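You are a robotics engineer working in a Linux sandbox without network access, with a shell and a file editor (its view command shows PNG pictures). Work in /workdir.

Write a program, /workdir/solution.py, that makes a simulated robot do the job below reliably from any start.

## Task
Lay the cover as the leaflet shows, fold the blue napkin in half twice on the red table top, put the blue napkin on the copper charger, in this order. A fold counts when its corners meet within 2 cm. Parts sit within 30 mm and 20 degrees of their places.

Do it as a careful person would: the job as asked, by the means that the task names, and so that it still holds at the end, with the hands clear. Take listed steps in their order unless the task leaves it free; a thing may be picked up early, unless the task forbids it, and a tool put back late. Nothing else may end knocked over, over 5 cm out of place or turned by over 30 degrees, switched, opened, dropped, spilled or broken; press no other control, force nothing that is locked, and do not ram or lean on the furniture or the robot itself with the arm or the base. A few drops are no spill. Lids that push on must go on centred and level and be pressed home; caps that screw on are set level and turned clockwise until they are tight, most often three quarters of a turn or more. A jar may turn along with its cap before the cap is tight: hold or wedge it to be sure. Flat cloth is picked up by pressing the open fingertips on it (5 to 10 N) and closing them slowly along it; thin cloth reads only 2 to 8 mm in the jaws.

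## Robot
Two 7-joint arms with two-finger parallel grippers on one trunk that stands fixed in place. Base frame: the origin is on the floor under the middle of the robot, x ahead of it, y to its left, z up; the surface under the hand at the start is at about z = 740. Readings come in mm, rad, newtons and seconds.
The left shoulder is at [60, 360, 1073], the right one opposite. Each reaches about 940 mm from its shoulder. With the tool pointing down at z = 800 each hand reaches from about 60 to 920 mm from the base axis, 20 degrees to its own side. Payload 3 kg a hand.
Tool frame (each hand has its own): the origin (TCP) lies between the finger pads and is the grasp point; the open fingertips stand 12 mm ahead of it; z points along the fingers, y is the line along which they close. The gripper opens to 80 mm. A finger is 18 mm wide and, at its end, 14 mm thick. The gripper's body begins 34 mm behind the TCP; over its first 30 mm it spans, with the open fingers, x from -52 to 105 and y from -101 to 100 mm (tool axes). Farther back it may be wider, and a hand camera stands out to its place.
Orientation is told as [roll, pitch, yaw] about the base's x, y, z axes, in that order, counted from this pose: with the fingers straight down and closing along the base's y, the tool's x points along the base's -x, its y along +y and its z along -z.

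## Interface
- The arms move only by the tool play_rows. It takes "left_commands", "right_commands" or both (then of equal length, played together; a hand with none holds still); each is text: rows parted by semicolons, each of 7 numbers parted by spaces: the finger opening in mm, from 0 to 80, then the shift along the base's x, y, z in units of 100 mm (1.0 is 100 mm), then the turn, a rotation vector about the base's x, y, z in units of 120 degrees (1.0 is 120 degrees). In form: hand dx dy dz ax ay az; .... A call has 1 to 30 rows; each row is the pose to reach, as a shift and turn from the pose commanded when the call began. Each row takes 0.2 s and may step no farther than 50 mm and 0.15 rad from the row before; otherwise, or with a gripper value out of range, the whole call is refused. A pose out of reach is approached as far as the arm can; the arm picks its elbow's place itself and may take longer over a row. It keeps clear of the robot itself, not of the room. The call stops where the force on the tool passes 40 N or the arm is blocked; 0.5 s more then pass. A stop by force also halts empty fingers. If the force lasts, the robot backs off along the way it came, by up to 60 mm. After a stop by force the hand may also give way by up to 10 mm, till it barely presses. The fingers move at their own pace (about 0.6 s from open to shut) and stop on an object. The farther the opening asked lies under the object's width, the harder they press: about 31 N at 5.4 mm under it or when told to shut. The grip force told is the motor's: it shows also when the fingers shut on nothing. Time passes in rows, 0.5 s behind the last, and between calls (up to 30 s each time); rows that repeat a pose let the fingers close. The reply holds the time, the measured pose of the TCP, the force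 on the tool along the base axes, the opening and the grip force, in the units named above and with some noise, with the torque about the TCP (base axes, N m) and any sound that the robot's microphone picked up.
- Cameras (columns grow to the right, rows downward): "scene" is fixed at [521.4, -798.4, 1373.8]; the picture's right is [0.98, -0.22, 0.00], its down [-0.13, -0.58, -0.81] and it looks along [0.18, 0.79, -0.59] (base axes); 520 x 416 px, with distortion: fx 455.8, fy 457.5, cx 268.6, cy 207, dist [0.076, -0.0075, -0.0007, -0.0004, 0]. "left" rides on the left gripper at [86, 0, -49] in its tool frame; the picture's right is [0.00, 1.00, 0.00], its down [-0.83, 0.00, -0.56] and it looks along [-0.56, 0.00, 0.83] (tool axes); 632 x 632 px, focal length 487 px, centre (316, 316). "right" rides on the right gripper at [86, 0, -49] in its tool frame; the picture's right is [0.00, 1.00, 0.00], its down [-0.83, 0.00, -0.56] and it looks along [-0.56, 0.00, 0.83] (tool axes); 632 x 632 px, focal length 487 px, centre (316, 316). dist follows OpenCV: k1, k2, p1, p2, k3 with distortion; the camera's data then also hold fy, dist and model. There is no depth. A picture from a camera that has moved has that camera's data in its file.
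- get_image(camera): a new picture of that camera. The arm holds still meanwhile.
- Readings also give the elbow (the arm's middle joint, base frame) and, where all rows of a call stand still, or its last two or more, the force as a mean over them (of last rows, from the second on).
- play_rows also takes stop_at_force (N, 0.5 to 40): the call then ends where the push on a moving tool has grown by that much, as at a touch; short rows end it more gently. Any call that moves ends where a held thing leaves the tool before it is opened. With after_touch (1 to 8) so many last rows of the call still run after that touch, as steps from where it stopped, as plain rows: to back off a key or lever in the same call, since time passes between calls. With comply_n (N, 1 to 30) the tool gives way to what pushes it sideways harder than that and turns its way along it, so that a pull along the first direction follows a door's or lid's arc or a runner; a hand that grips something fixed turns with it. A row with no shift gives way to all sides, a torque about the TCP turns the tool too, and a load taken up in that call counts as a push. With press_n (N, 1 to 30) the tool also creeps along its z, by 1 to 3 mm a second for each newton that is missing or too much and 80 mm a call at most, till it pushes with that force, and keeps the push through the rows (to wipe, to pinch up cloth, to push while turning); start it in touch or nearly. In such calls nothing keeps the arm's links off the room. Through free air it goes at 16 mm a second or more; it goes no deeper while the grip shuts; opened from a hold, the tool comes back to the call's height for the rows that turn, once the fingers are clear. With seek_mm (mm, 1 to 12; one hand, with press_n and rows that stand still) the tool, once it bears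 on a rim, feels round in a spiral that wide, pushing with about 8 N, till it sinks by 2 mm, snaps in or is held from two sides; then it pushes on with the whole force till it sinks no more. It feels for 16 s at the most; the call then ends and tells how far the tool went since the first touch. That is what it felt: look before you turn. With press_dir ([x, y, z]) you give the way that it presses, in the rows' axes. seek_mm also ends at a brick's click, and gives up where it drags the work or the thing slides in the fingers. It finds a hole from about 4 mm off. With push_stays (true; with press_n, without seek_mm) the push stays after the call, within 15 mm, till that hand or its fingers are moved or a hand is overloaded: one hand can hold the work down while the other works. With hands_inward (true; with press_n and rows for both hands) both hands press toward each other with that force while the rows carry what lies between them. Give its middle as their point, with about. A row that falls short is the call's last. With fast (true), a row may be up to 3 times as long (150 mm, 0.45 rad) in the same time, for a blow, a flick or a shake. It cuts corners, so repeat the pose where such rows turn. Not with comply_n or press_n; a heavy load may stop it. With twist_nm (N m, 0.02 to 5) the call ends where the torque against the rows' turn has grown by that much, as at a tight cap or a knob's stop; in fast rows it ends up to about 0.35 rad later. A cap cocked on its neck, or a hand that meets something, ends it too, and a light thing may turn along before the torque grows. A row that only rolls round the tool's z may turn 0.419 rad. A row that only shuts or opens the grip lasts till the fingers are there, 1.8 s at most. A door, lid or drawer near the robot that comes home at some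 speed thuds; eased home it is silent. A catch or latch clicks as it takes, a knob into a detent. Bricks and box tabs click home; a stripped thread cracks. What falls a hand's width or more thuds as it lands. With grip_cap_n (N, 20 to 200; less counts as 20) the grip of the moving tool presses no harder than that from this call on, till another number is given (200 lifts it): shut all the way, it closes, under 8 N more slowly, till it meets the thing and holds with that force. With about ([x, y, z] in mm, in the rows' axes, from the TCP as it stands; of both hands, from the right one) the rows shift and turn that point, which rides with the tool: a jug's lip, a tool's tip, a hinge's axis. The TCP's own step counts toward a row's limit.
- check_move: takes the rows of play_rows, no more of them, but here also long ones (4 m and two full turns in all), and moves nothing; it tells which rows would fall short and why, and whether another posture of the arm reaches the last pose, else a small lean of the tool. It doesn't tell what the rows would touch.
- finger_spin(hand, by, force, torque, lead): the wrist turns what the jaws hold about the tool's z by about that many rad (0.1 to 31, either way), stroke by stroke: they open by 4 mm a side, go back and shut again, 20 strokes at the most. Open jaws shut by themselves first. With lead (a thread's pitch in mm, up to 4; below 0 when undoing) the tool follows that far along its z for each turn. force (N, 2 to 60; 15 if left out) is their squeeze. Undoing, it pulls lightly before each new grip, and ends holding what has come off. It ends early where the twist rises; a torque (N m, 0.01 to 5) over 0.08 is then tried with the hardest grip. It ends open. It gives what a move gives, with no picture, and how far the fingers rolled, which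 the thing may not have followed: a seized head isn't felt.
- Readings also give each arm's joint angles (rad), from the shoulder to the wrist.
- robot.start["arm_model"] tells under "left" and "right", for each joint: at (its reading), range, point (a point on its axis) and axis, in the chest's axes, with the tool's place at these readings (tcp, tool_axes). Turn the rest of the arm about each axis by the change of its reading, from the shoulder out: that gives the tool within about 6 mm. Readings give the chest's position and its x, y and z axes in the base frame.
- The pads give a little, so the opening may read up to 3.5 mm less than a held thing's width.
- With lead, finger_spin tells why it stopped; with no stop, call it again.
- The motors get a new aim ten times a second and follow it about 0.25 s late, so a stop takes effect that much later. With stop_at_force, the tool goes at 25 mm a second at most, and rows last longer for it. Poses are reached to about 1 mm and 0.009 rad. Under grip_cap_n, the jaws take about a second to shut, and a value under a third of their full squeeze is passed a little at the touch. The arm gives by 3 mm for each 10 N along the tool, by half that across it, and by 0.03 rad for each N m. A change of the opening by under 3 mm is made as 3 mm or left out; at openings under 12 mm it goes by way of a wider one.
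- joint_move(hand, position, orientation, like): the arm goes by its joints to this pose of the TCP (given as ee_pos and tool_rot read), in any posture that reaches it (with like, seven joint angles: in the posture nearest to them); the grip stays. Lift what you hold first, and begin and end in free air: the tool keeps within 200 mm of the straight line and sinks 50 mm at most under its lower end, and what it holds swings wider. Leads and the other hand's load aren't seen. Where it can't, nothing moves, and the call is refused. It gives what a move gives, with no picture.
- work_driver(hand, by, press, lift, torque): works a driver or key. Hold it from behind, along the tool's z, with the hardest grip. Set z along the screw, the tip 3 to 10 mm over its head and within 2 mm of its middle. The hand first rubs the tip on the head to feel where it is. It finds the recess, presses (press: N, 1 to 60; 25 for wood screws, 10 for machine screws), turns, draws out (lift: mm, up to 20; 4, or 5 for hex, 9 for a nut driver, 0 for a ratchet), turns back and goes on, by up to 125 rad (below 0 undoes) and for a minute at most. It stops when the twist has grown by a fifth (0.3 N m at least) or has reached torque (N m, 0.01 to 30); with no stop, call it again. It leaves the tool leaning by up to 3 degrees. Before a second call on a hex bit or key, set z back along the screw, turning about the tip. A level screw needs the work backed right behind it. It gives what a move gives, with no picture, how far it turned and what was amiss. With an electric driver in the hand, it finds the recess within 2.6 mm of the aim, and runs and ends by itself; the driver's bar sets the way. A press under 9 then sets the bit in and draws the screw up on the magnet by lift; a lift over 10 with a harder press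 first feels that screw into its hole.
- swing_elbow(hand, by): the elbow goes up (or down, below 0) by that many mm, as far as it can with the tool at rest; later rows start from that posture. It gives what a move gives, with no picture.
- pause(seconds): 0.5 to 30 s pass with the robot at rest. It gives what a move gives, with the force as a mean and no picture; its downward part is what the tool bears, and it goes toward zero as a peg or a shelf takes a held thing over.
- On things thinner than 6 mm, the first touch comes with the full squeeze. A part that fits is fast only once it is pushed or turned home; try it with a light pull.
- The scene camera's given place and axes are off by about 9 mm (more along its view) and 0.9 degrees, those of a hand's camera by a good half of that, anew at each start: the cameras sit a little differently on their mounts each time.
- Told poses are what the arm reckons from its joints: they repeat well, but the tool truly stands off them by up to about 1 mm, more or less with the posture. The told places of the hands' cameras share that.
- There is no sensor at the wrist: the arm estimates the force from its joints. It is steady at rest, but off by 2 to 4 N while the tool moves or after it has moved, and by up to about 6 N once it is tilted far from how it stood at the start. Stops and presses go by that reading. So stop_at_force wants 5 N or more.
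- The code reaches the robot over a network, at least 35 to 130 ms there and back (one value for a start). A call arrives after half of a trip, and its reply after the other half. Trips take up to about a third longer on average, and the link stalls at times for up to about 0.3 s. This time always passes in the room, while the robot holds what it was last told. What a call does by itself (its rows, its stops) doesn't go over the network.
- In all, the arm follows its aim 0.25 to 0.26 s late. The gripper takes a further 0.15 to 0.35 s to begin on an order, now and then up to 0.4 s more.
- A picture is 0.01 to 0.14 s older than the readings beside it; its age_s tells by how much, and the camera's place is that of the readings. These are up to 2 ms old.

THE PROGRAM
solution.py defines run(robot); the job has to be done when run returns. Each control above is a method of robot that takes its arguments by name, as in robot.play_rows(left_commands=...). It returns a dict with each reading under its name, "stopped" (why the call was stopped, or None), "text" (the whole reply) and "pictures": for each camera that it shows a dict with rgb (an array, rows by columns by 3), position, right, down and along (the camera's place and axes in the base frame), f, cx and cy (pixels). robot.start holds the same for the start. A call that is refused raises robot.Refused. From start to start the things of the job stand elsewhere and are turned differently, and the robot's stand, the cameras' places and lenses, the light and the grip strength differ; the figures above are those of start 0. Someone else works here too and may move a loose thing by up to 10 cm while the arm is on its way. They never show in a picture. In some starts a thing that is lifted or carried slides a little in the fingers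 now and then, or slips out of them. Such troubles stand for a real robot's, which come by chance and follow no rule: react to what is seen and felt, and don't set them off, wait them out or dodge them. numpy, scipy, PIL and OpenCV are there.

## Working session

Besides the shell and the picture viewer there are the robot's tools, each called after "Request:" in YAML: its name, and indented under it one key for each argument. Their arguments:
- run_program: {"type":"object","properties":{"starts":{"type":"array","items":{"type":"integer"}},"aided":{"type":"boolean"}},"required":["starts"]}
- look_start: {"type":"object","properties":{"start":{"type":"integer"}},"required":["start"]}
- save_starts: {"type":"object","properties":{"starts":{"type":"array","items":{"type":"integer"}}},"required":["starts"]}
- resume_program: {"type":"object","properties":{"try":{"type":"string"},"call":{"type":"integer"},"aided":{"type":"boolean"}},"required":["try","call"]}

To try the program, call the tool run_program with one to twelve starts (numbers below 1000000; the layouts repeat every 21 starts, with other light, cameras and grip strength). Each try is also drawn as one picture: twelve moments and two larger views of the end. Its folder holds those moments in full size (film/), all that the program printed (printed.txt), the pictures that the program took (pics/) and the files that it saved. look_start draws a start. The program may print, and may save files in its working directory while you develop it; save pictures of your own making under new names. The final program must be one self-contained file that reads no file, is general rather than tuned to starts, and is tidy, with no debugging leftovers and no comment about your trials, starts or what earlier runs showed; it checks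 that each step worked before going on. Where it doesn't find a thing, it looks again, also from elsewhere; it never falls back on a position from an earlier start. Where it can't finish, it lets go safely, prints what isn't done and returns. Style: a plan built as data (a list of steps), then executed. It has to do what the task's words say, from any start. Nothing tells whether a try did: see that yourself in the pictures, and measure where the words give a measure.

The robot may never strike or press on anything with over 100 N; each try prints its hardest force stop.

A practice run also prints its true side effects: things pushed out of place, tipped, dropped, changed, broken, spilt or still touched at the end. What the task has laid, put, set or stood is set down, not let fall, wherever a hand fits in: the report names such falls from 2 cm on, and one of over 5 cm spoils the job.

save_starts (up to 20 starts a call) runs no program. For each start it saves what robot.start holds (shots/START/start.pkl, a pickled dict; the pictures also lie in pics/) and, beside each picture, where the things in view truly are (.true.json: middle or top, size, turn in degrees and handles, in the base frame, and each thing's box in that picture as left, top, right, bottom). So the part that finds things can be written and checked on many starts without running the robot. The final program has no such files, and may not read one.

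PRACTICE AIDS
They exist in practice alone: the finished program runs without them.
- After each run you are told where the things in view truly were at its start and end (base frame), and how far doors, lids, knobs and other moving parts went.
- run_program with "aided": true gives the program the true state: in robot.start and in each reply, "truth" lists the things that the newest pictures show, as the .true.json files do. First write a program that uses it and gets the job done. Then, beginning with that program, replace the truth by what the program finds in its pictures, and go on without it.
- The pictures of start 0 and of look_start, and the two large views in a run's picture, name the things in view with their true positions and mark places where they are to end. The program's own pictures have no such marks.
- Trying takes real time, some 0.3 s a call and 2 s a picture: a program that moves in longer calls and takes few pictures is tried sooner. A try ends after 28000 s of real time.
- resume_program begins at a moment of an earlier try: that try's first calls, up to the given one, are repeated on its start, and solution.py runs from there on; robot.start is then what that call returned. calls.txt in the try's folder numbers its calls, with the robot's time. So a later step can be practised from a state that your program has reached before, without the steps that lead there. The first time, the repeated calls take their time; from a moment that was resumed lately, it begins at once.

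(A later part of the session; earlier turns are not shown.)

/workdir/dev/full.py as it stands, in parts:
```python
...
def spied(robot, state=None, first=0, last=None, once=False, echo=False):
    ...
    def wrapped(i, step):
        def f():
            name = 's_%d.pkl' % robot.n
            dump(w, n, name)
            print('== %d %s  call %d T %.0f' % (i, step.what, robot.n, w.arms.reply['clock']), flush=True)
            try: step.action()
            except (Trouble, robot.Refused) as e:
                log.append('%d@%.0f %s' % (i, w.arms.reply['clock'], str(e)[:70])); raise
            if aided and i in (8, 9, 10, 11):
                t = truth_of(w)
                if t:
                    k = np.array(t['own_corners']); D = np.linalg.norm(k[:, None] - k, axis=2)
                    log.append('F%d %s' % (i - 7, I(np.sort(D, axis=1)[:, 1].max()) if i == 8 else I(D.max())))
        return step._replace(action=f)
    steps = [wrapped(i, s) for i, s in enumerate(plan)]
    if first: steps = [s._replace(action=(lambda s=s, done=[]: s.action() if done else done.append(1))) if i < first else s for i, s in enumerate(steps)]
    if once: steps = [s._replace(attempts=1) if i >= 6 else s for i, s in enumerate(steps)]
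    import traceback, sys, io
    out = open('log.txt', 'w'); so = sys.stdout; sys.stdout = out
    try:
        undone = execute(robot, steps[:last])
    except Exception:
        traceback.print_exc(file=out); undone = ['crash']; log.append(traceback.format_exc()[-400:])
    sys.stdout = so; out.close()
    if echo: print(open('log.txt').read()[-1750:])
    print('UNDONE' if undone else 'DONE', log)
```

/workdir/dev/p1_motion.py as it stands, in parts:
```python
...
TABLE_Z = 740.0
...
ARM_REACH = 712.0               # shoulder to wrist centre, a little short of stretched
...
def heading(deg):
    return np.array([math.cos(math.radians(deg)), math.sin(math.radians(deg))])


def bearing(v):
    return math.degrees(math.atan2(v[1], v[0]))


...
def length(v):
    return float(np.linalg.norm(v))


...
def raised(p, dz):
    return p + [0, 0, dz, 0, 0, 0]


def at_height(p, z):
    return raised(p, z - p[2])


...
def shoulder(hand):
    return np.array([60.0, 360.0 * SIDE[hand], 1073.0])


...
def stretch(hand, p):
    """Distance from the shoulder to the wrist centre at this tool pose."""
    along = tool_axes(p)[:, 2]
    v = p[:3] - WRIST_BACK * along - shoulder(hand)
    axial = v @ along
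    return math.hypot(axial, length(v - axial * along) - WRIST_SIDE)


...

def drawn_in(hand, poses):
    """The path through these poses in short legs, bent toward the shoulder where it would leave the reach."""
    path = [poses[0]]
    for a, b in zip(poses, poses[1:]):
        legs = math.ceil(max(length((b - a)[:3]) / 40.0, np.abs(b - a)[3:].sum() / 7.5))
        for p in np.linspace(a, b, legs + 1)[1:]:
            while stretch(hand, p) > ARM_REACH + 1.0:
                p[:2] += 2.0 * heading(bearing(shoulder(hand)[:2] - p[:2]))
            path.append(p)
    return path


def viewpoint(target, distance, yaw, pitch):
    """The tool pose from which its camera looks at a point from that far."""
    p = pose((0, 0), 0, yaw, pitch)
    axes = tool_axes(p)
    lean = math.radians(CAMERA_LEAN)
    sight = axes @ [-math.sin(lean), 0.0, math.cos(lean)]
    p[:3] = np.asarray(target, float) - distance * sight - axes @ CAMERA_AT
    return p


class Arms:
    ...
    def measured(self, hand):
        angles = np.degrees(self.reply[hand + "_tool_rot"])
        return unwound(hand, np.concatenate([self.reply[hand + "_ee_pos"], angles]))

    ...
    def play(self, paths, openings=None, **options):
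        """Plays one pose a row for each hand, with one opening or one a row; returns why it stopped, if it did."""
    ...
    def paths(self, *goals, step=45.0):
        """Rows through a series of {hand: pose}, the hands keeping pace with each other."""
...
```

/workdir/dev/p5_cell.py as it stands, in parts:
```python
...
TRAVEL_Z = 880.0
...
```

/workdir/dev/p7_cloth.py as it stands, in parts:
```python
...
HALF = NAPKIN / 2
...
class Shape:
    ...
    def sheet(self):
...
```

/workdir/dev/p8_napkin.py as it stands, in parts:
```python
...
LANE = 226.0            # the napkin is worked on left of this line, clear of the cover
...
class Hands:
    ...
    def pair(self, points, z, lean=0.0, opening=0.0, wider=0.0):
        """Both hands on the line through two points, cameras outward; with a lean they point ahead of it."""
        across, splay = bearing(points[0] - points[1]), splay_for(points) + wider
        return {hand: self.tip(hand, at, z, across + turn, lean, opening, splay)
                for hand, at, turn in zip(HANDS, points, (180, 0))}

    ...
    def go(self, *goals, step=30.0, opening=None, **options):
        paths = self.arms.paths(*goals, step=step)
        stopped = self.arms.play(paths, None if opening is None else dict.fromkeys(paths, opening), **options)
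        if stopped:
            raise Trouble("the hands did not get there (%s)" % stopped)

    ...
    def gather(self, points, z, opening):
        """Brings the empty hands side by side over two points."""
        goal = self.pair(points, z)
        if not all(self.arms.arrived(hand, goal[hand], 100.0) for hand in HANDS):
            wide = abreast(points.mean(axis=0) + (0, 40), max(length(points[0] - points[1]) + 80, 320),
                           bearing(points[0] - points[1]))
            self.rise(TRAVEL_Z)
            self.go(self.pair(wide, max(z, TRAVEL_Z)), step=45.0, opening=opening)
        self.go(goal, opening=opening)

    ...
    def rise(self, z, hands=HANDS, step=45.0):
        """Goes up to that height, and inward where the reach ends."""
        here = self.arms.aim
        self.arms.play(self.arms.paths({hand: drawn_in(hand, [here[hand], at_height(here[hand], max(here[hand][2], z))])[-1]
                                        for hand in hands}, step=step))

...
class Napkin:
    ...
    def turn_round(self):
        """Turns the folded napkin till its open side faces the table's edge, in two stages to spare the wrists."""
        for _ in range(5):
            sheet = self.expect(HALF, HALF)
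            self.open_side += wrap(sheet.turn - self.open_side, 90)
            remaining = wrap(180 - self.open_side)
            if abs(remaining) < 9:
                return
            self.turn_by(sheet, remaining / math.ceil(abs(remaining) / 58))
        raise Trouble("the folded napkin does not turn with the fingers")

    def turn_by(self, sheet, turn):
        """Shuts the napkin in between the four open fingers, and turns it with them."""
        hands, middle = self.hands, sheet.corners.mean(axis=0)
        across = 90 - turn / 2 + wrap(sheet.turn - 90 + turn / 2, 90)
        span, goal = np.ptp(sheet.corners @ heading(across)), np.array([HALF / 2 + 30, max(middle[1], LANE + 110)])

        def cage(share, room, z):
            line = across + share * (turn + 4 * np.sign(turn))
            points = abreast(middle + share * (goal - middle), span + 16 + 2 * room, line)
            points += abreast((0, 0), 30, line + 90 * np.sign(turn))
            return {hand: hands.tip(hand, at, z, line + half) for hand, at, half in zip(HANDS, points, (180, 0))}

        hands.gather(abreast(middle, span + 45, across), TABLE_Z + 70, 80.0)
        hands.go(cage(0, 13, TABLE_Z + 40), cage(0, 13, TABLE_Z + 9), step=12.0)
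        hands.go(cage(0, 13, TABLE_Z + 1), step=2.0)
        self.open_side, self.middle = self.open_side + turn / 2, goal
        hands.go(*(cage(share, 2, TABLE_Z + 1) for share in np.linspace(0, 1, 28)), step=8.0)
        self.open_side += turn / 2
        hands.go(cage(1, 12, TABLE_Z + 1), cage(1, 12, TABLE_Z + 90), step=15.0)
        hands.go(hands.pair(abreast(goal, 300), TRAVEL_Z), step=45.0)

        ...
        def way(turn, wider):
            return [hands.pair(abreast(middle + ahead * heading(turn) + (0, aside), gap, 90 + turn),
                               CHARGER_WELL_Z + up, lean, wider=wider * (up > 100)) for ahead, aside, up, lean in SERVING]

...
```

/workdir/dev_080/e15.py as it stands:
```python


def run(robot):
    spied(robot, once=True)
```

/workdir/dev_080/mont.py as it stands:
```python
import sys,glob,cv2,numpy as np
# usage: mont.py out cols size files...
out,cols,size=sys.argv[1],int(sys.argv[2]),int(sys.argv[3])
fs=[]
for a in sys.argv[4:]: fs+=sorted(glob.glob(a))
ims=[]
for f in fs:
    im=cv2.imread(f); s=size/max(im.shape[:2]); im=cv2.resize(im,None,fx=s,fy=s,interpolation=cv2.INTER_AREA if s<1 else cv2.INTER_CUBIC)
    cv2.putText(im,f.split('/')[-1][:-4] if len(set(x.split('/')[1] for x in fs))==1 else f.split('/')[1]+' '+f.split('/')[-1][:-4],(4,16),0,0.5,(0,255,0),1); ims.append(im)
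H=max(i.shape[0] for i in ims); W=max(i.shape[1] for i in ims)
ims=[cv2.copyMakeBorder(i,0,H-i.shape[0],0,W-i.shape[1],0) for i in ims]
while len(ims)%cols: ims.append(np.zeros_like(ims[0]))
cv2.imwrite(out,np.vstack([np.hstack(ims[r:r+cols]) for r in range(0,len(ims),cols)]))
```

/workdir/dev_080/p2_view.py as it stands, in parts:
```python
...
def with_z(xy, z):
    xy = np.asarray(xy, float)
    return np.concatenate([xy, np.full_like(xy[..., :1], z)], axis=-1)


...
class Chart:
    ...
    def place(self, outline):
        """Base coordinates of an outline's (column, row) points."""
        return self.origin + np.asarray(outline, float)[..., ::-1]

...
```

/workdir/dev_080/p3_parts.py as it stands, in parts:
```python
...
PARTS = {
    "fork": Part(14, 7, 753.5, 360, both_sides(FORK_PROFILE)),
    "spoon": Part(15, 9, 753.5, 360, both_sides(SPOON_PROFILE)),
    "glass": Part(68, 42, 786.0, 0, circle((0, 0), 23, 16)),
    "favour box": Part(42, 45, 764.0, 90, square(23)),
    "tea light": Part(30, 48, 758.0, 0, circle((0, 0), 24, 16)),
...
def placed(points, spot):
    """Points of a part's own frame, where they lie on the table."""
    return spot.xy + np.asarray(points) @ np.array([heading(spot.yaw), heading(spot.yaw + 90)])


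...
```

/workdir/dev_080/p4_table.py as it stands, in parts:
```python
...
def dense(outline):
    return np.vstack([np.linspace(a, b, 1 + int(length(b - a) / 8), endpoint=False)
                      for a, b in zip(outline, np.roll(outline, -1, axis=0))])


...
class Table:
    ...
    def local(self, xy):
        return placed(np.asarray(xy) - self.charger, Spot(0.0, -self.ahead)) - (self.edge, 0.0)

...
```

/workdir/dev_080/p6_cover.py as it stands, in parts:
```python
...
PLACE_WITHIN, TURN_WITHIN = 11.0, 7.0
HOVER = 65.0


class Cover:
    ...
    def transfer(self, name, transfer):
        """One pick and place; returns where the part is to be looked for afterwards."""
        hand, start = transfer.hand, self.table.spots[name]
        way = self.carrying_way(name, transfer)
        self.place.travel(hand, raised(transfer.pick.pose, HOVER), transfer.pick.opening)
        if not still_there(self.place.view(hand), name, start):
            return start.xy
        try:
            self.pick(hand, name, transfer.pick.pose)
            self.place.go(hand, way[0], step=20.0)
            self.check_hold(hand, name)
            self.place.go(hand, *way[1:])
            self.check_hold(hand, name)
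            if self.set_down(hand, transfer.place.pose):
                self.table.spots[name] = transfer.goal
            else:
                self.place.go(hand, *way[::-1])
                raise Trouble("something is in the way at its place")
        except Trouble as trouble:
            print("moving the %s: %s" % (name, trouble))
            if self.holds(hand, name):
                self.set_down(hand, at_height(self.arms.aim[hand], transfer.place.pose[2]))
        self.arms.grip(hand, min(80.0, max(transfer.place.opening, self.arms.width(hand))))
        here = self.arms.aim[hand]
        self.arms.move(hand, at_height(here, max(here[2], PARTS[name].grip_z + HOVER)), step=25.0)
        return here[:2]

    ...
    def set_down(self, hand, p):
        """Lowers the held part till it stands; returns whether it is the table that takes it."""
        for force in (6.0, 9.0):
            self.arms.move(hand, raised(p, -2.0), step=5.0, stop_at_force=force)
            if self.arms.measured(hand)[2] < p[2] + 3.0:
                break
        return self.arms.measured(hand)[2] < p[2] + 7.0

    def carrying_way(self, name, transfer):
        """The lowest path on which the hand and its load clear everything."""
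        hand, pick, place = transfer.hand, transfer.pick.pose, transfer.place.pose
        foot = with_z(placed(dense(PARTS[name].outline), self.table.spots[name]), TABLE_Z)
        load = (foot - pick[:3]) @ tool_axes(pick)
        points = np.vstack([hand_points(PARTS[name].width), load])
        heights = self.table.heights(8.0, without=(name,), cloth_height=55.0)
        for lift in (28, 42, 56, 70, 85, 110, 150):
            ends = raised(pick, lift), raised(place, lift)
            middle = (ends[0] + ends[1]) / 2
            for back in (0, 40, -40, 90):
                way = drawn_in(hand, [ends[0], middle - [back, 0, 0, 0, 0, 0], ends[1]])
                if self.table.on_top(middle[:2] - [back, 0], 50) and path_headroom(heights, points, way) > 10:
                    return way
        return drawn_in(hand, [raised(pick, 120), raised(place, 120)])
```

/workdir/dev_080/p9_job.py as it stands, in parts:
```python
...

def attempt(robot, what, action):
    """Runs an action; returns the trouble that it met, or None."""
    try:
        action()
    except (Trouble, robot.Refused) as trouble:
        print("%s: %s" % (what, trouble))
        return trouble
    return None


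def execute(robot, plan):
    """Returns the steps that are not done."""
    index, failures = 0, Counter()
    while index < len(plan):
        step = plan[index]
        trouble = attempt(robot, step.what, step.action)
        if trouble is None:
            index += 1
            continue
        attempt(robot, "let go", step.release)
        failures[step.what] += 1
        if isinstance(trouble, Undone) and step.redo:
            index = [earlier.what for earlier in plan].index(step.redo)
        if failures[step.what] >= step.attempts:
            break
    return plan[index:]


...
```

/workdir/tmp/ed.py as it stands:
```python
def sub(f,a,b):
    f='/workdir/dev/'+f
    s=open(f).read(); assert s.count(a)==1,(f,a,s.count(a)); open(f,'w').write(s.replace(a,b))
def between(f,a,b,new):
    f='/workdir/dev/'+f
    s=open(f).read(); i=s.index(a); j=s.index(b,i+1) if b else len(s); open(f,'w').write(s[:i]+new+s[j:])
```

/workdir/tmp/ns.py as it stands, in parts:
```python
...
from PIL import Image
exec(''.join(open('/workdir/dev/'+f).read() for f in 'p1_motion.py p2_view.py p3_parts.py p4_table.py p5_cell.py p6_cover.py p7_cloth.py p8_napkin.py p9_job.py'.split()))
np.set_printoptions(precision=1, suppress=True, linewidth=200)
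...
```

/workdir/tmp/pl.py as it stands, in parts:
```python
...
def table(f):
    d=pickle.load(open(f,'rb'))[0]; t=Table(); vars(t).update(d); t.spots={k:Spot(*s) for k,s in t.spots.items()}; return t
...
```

View /workdir/tmp/a.png

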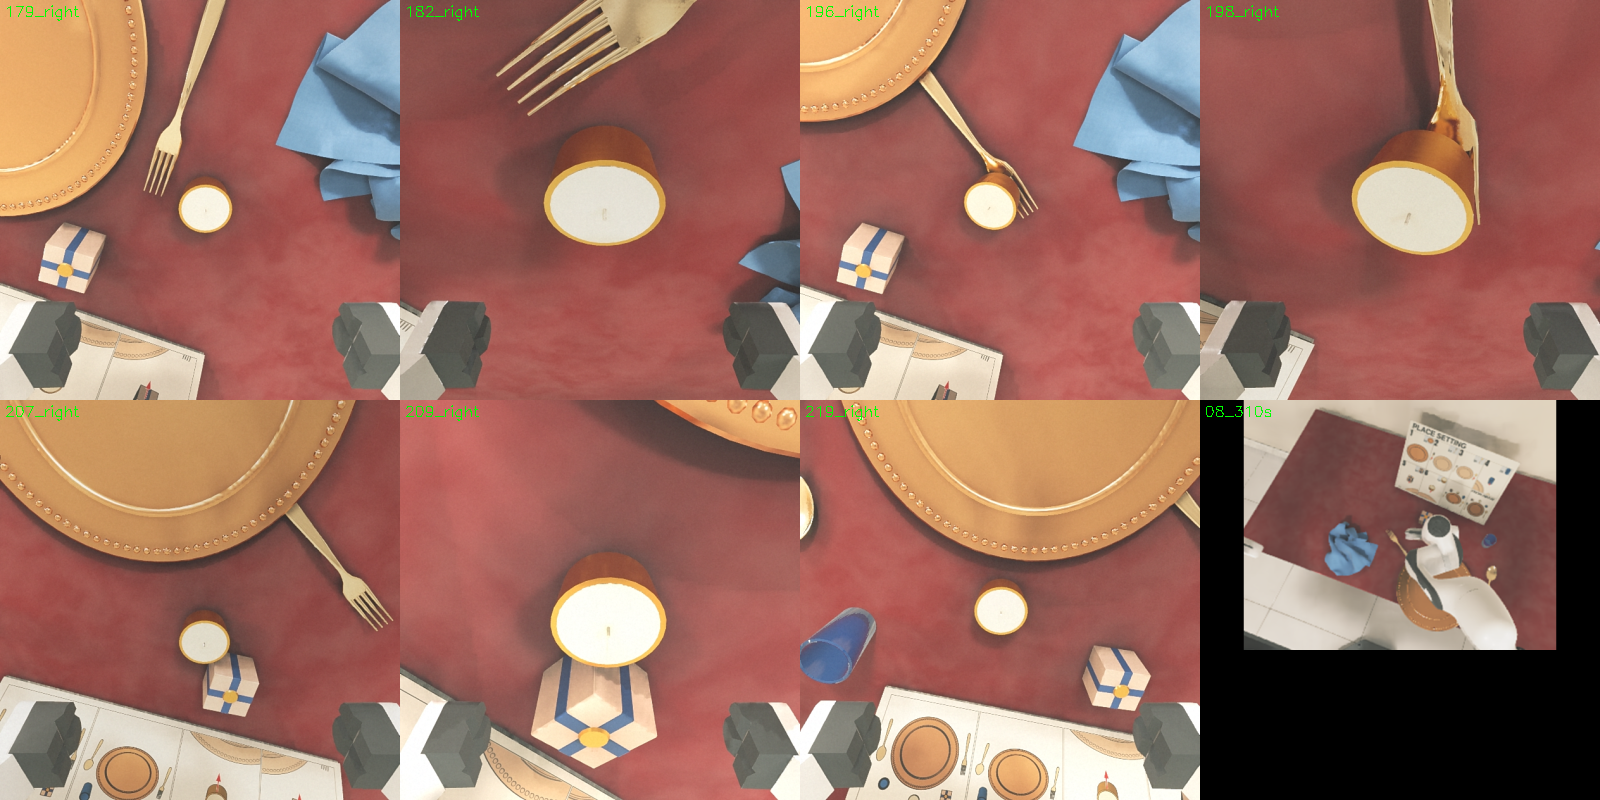

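```bash
cd /workdir; ls runs/083_start3002; grep -l "left the tool" runs/*/log.txt runs/*/printed.txt 2>/dev/null | head -40; grep -h "moving the" runs/*/log.txt runs/*/printed.txt 2>/dev/null | cut -c1-110 | sort | uniq -c; ls runs | wc -l; ls runs/*/log.txt | wc -l
```

```text
calls.txt
film
film.png
log.txt
pics
printed.txt
q.txt
s_0.pkl
s_114.pkl
s_129.pkl
s_184.pkl
s_251.pkl
s_39.pkl
s_67.pkl
s_99.pkl
solution.py
runs/060_start0/log.txt
runs/060_start7/log.txt
runs/063_start10/log.txt
runs/063_start12/log.txt
runs/063_start6/log.txt
runs/063_start8/log.txt
runs/066_start18/log.txt
runs/066_start5/log.txt
runs/073_start19/log.txt
runs/073_start7/log.txt
runs/073_start9/log.txt
runs/078_start3003/log.txt
runs/078_start3004/log.txt
runs/078_start3005/log.txt
runs/078_start3008/log.txt
runs/078_start3009/log.txt
runs/080_start3006/log.txt
runs/080_start3018/log.txt
runs/080_start3020/log.txt
runs/083_start3001/log.txt
runs/083_start3002/log.txt
runs/014_start3/printed.txt
      1 moving the favour box: it is not in the fingers
      2 moving the favour box: the right hand did not get there (stopped in row 3 (right hand): the held thing left th
      2 moving the favour box: the right hand did not get there (stopped in row 4 (right hand): the held thing left th
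      5 moving the fork: it is not in the fingers
      1 moving the fork: the left hand did not get there (stopped in row 3 (left hand): the held thing left the tool; 
      3 moving the fork: the left hand did not get there (stopped in row 4 (left hand): the held thing left the tool; 
      1 moving the fork: the left hand did not get there (stopped in row 5 (left hand): the held thing left the tool; 
      1 moving the glass: something is in the way at its place
      2 moving the spoon: it is not in the fingers
      1 moving the spoon: something is in the way at its place
      1 moving the spoon: the left hand did not get there (stopped in row 18 (left hand): the held thing left the tool
      4 moving the spoon: the left hand did not get there (stopped in row 4 (left hand): the held thing left the tool;
      2 moving the spoon: the left hand did not get there (stopped in row 5 (left hand): the held thing left the tool;
      1 moving the spoon: the left hand did not get there (stopped in row 6 (left hand): the held thing left the tool;
      1 moving the tea light: something is in the way at its place
      1 moving the tea light: the left hand did not get there (stopped in row 4 (left hand): the held thing left the t
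      1 moving the tea light: the right hand did not get there (stopped in row 4 (right hand): the held thing left the
      1 moving the tea light: the right hand did not get there (stopped in row 6 (right hand): the held thing left the
      1 moving the tea light: the right hand did not get there (stopped in row 8 (right hand): the held thing left the
148
68
```

```bash
cd /workdir; grep -n "in the way\|left the tool\|not in the" runs/*/log.txt | grep -v "^.*STOP" | cut -c1-150; grep -n "STOP.*left the tool" runs/*/log.txt | sed -e 's/the commanded pose is now the measured one//' | cut -c1-230
```

```text
runs/060_start0/log.txt:12:moving the favour box: the right hand did not get there (stopped in row 3 (right hand): the held thing left the tool; the c
runs/060_start5/log.txt:5:moving the fork: it is not in the fingers
runs/060_start7/log.txt:7:moving the spoon: the left hand did not get there (stopped in row 4 (left hand): the held thing left the tool; the commanded
runs/063_start10/log.txt:8:moving the spoon: the left hand did not get there (stopped in row 4 (left hand): the held thing left the tool; the commande
runs/063_start12/log.txt:5:moving the fork: the left hand did not get there (stopped in row 3 (left hand): the held thing left the tool; the commanded
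runs/063_start6/log.txt:5:moving the fork: the left hand did not get there (stopped in row 4 (left hand): the held thing left the tool; the commanded 
runs/063_start6/log.txt:15:moving the favour box: the right hand did not get there (stopped in row 4 (right hand): the held thing left the tool; the c
runs/063_start8/log.txt:16:moving the tea light: the left hand did not get there (stopped in row 4 (left hand): the held thing left the tool; the comm
runs/066_start18/log.txt:16:moving the tea light: the right hand did not get there (stopped in row 4 (right hand): the held thing left the tool; the c
runs/066_start5/log.txt:9:moving the spoon: the left hand did not get there (stopped in row 4 (left hand): the held thing left the tool; the commanded
runs/073_start13/log.txt:4:moving the fork: it is not in the fingers
runs/073_start19/log.txt:7:moving the spoon: the left hand did not get there (stopped in row 6 (left hand): the held thing left the tool; the commande
runs/073_start7/log.txt:5:moving the fork: the left hand did not get there (stopped in row 5 (left hand): the held thing left the tool; the commanded 
runs/073_start7/log.txt:7:moving the fork: it is not in the fingers
runs/073_start7/log.txt:18:moving the favour box: the right hand did not get there (stopped in row 3 (right hand): the held thing left the tool; the c
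runs/073_start9/log.txt:16:moving the tea light: the right hand did not get there (stopped in row 8 (right hand): the held thing left the tool; the co
runs/078_start3004/log.txt:7:moving the spoon: the left hand did not get there (stopped in row 5 (left hand): the held thing left the tool; the comman
runs/078_start3004/log.txt:12:moving the glass: something is in the way at its place
runs/078_start3005/log.txt:12:moving the favour box: the right hand did not get there (stopped in row 4 (right hand): the held thing left the tool; th
runs/078_start3005/log.txt:14:moving the favour box: it is not in the fingers
runs/078_start3006/log.txt:8:moving the spoon: something is in the way at its place
runs/078_start3008/log.txt:9:moving the spoon: the left hand did not get there (stopped in row 4 (left hand): the held thing left the tool; the comman
runs/080_start3006/log.txt:6:moving the fork: the left hand did not get there (stopped in row 4 (left hand): the held thing left the tool; the command
runs/080_start3006/log.txt:10:moving the spoon: it is not in the fingers
runs/080_start3018/log.txt:8:moving the spoon: the left hand did not get there (stopped in row 18 (left hand): the held thing left the tool; the comma
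runs/080_start3020/log.txt:8:moving the spoon: the left hand did not get there (stopped in row 5 (left hand): the held thing left the tool; the comman
runs/083_start3002/log.txt:15:moving the tea light: something is in the way at its place
runs/083_start3002/log.txt:18:moving the tea light: the right hand did not get there (stopped in row 6 (right hand): the held thing left the tool; the
runs/060_start0/log.txt:11:   STOP 169.4 stopped in row 3 (right hand): the held thing left the tool;  [] {'right': ([858, -434, 819, 7, -15, 8], [858, -435, 820, 7, -15, 8])}
runs/060_start7/log.txt:6:   STOP 99.3 stopped in row 4 (left hand): the held thing left the tool;  [] {'left': ([731, 331, 825, 0, 30, 50], [630, -258, 826, 0, 30, -180])}
runs/063_start10/log.txt:7:   STOP 131.5 stopped in row 4 (left hand): the held thing left the tool;  [] {'left': ([763, 274, 824, 0, 0, -99], [764, 274, 824, 0, 0, -99], [345, 355, 1232])}
runs/063_start12/log.txt:4:   STOP 73.0 stopped in row 3 (left hand): the held thing left the tool;  [] {'left': ([847, 233, 796, 7, 30, -135], [848, 232, 869, 7, 30, -135], [366, 298, 1168])}
runs/063_start6/log.txt:4:   STOP 71.2 stopped in row 4 (left hand): the held thing left the tool;  [] {'left': ([786, 238, 841, 5, 0, -56], [631, 14, 838, 0, 0, 0], [344, 310, 1226])}
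runs/063_start6/log.txt:14:   STOP 199.3 stopped in row 4 (right hand): the held thing left the tool;  [] {'right': ([820, -431, 829, 0, -10, 43], [821, -430, 849, 0, -10, 43], [348, -471, 1180])}
runs/063_start8/log.txt:15:   STOP 242.8 stopped in row 4 (left hand): the held thing left the tool;  [] {'left': ([784, 112, 828, 0, 0, -45], [784, 112, 828, 0, 0, -45], [357, 271, 1175])}
runs/066_start18/log.txt:15:   STOP 283.4 stopped in row 4 (right hand): the held thing left the tool;  [] {'right': ([670, -308, 801, 0, -10, 30], [844, -170, 800, 0, -10, 30], [301, -353, 1293])}
runs/066_start5/log.txt:8:   STOP 155.5 stopped in row 4 (left hand): the held thing left the tool;  [] {'left': ([758, 200, 820, 0, 0, -102], [760, 200, 824, 0, 0, -102], [350, 334, 1221])}
runs/073_start19/log.txt:6:   STOP 119.6 stopped in row 6 (left hand): the held thing left the tool;  [] {'left': ([674, 196, 825, -4, 0, -52], [590, 60, 824, 0, 0, 0], [309, 325, 1281])}
runs/073_start7/log.txt:4:   STOP 81.0 stopped in row 5 (left hand): the held thing left the tool;  [] {'left': ([858, 373, 841, 7, 0, -96], [857, 373, 841, 7, 0, -95], [372, 410, 1155])}
runs/073_start7/log.txt:17:   STOP 281.6 stopped in row 3 (right hand): the held thing left the tool;  [] {'right': ([875, -309, 820, 0, 30, 131], [875, -310, 820, 0, 30, 131], [380, -357, 1140])}
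runs/073_start9/log.txt:15:   STOP 276.5 stopped in row 8 (right hand): the held thing left the tool;  [] {'right': ([815, -143, 786, 0, -15, 15], [845, -170, 786, 0, -15, 15], [372, -322, 1160])}
runs/078_start3003/log.txt:19:   STOP 347.4 stopped in row 2 (left hand): the held thing left the tool;  [] {'left': ([744, 199, 797, 0, 0, -121], [745, 199, 802, 0, 0, -121], [347, 316, 1222])}
runs/078_start3004/log.txt:6:   STOP 158.8 stopped in row 5 (left hand): the held thing left the tool;  [] {'left': ([744, 293, 839, 0, 0, -111], [744, 294, 838, 0, 0, -111], [332, 382, 1253])}
runs/078_start3005/log.txt:11:   STOP 194.9 stopped in row 4 (right hand): the held thing left the tool;  [] {'right': ([906, -401, 826, 0, -20, 14], [905, -401, 834, 0, -20, 15], [378, -426, 1104])}
runs/078_start3008/log.txt:8:   STOP 179.9 stopped in row 4 (left hand): the held thing left the tool;  [] {'left': ([761, 197, 823, 0, 0, -102], [761, 197, 824, 0, 0, -102], [349, 327, 1221])}
runs/078_start3009/log.txt:25:   STOP 385.7 stopped in row 3 (left hand): the held thing left the tool;  [] {'left': ([551, 370, 1077, 0, 0, -90], [551, 370, 1077, 0, 0, -90], [87, 363, 1398]), 'right': ([551, 73, 1077, 0, 0, 90],
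runs/080_start3006/log.txt:5:   STOP 103.4 stopped in row 4 (left hand): the held thing left the tool;  [] {'left': ([828, 269, 813, 0, 0, -92], [829, 269, 824, 0, 0, -92], [378, 360, 1149])}
runs/080_start3018/log.txt:7:   STOP 151.3 stopped in row 18 (left hand): the held thing left the tool;  [] {'left': ([609, -260, 841, 0, -20, 0], [610, -259, 841, 0, -20, 0], [232, 88, 1127])}
runs/080_start3020/log.txt:7:   STOP 143.9 stopped in row 5 (left hand): the held thing left the tool;  [] {'left': ([759, 203, 839, 0, 0, -92], [759, 202, 838, 0, 0, -92], [341, 315, 1234])}
runs/083_start3001/log.txt:22:   STOP 330.0 stopped in row 2 (right hand): the held thing left the tool;  [] {'right': ([608, 88, 796, 0, 0, 75], [609, 89, 802, 0, 0, 75], [326, -228, 1208])}
runs/083_start3002/log.txt:17:   STOP 309.9 stopped in row 6 (right hand): the held thing left the tool;  [] {'right': ([729, -90, 786, 0, -10, 16], [844, -170, 786, 0, -10, 0], [349, -301, 1212])}
```

```bash
cd /workdir; sed -n 8,18p runs/078_start3004/log.txt | cut -c1-200; sed -n 4,13p runs/078_start3006/log.txt | cut -c1-200; ls runs/078_start3004 | head -20; grep -h "lift" runs/08*/log.txt runs/078*/log.txt | awk '{print $2,$NF}' | sort | uniq -c
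```

```text
  165 spoon left c60 [744, 306, -111]->[630, 60, 0] lift 85
  198 spoon right c52 [638, 58, -1]->[629, -359, 0] lift 28
== 3 lay the glass  call 121 T 216
  222 glass right c76 [712, 145, 0]->[798, -311, 0] lift 70
moving the glass: something is in the way at its place
  250 glass right c74 [710, 143, 0]->[798, -311, 0] lift 70
== 4 lay the favour box  call 151 T 270
  276 favour box right c166 [896, -279, 2]->[810, -42, 0] lift 56
== 5 lay the tea light  call 166 T 296
  302 tea light right c79 [767, 46, 0]->[844, -172, 0] lift 56
== 6 spread the napkin  call 181 T 321
  90 fork left c73 [829, 270, -93]->[631, 13, 0] lift 70
== 2 lay the spoon  call 71 T 113
  127 spoon left c57 [765, 301, -85]->[510, 20, -90] lift 70
  159 spoon right c99 [515, 22, -89]->[631, -360, 0] lift 28
moving the spoon: something is in the way at its place
== 3 lay the glass  call 126 T 223
  228 glass right c40 [811, -480, 0]->[800, -311, 0] lift 28
== 4 lay the favour box  call 141 T 245
lay the favour box: no way to bring the favour box to its place
== 4 lay the favour box  call 145 T 252
calls.txt
film
film.png
log.txt
pics
printed.txt
s_0.pkl
s_121.pkl
s_151.pkl
s_166.pkl
s_181.pkl
s_235.pkl
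s_238.pkl
s_63.pkl
s_81.pkl
solution.py
      3 favour 28
      1 favour 42
      5 favour 56
      2 favour 70
      9 favour 85
      7 fork 70
     14 fork 85
     16 glass 28
      2 glass 42
     10 glass 70
      5 spoon 28
     13 spoon 42
     17 spoon 70
      8 spoon 85
     24 tea 28
      4 tea 56
      1 tea 70
```

```bash
cd /workdir; cat > tmp/x.py <<'EOF'
exec(open('tmp/ed.py').read())
between('p1_motion.py', 'def drawn_in(', 'def viewpoint(', '''def within_reach(hand, p):
    """The pose, moved toward the shoulder if it lies too far out."""
    p = p.copy()
    while stretch(hand, p) > ARM_REACH + 1.0:
        p[:2] += 2.0 * heading(bearing(shoulder(hand)[:2] - p[:2]))
    return p


def drawn_in(hand, poses):
    """The path through these poses in short legs, bent toward the shoulder where it would leave the reach."""
    path = [poses[0]]
    for a, b in zip(poses, poses[1:]):
        legs = math.ceil(max(length((b - a)[:3]) / 40.0, np.abs(b - a)[3:].sum() / 7.5))
        path += [within_reach(hand, p) for p in np.linspace(a, b, legs + 1)[1:]]
    return path


''')
sub('p8_napkin.py', '''            self.go(self.pair(wide, max(z, TRAVEL_Z)), step=45.0, opening=opening)
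''', '''            self.go({hand: within_reach(hand, p) for hand, p in self.pair(wide, max(z, TRAVEL_Z)).items()},
                    step=45.0, opening=opening)
''')
sub('p8_napkin.py', '''        self.arms.play(self.arms.paths({hand: drawn_in(hand, [here[hand], at_height(here[hand], max(here[hand][2], z))])[-1]
                                        for hand in hands}, step=step))''', '''        goal = {hand: within_reach(hand, at_height(here[hand], max(here[hand][2], z))) for hand in hands}
        self.arms.play(self.arms.paths(goal, step=step))''')
sub('p8_napkin.py', "self.turn_by(sheet, remaining / math.ceil(abs(remaining) / 58))", "self.turn_by(sheet, np.clip(remaining, -56, 56))")
sub('p8_napkin.py', '''        span, goal = np.ptp(sheet.corners @ heading(across)), np.array([HALF / 2 + 30, max(middle[1], LANE + 110)])
''', '''        span = np.ptp(sheet.corners @ heading(across))
        goal = np.array([HALF / 2 + 30, max(LANE + 108, self.table.local((0, 170))[1])])
''')
sub('p6_cover.py', '''HOVER = 65.0
''', '''HOVER = 65.0
SAG = 26.0      # so much lower a part may come to hang as it slides in the fingers
''')
sub('p6_cover.py', '''                self.place.go(hand, *way[::-1])
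''', '''                self.place.go(hand, *drawn_in(hand, [raised(p, SAG) for p in way[::-1]]))
''')
sub('p6_cover.py', "return self.arms.measured(hand)[2] < p[2] + 7.0", "return self.arms.measured(hand)[2] < p[2] + SAG")
sub('p6_cover.py', "foot = with_z(placed(dense(PARTS[name].outline), self.table.spots[name]), TABLE_Z)", "foot = with_z(placed(dense(PARTS[name].outline), self.table.spots[name]), TABLE_Z + 10 - SAG)")
sub('p6_cover.py', "for lift in (28, 42, 56, 70, 85, 110, 150):", "for lift in (28, 42, 56, 70, 82, 96, 120, 150):")
EOF
python tmp/x.py; P=runs/082_start3001/pics; python dev/mont.py tmp/a.png 5 320 $P/340_left.png $P/384_scene.png $P/393_left.png $P/434_scene.png $P/443_left.png $P/503_scene.png $P/512_left.png $P/537_right.png $P/557_scene.png $P/566_left.png $P/586_right.png $P/609_scene.png $P/618_left.png $(ls $P/*.png | sort -t/ -k4 -n | tail -12 | grep -v 'xx' | head -7)
```

```text
(no output)
```

View /workdir/tmp/a.png

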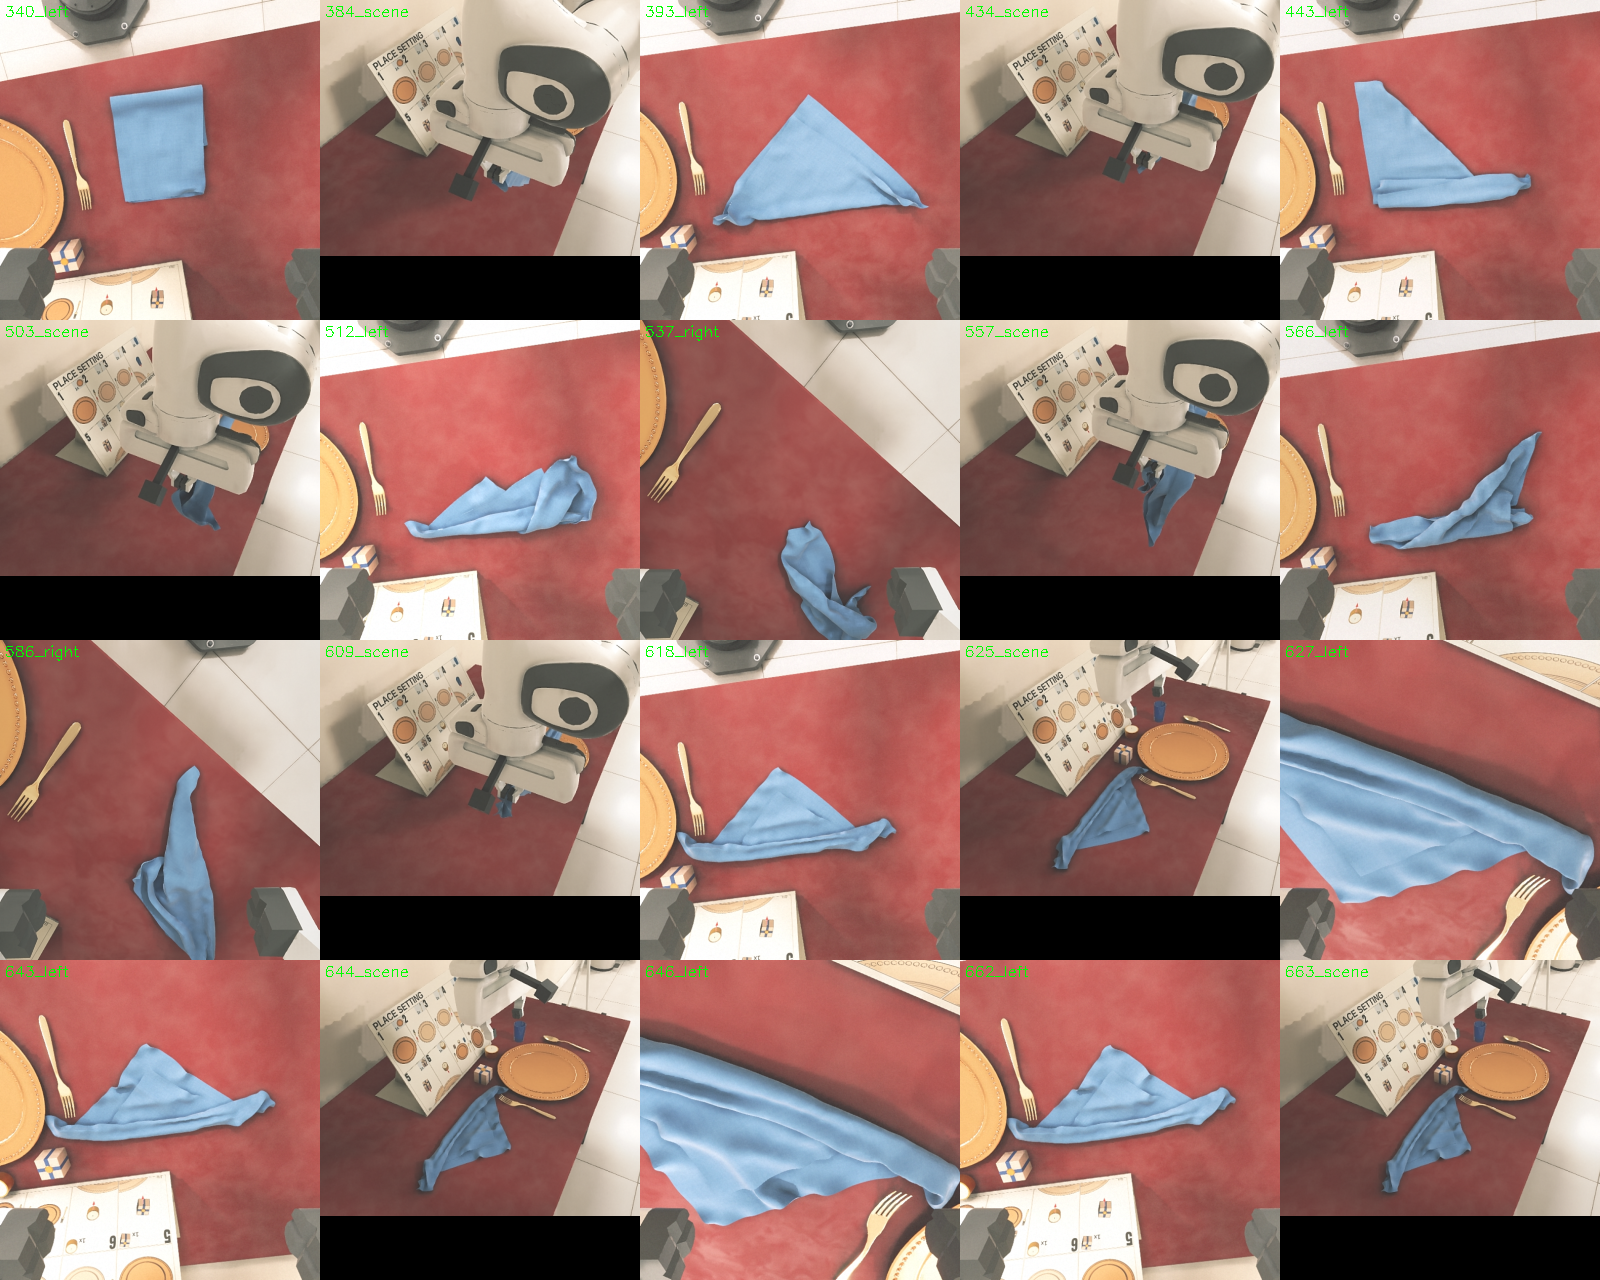

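```bash
cd /workdir; cat > tmp/x.py <<'EOF'
exec(open('tmp/ed.py').read())
between('p9_job.py', 'def attempt(', 'def execute(', '''def attempt(what, action):
    """Runs an action; returns the trouble that it met, or None. Whatever that is, the hands still have to let go."""
    try:
        action()
    except Exception as trouble:
        print("%s: %s" % (what, trouble))
        return trouble
    return None


''')
s = open('dev/p9_job.py').read().replace('attempt(robot, ', 'attempt(').replace('execute(robot, ', 'execute(')
open('dev/p9_job.py', 'w').write(s)
sub('full.py', 'execute(robot, steps[:last])', 'execute(steps[:last])')
sub('full.py', '''            except (Trouble, robot.Refused) as e:
''', '''            except Exception as e:
                if not isinstance(e, Trouble): import traceback; traceback.print_exc(file=__import__('sys').stdout); log.append('EXC')
''')
EOF
python tmp/x.py; ./mk2.sh p9_job.py spy.py full.py e15.py; python -c "import solution"
```

```text
2103 ../solution.py
```

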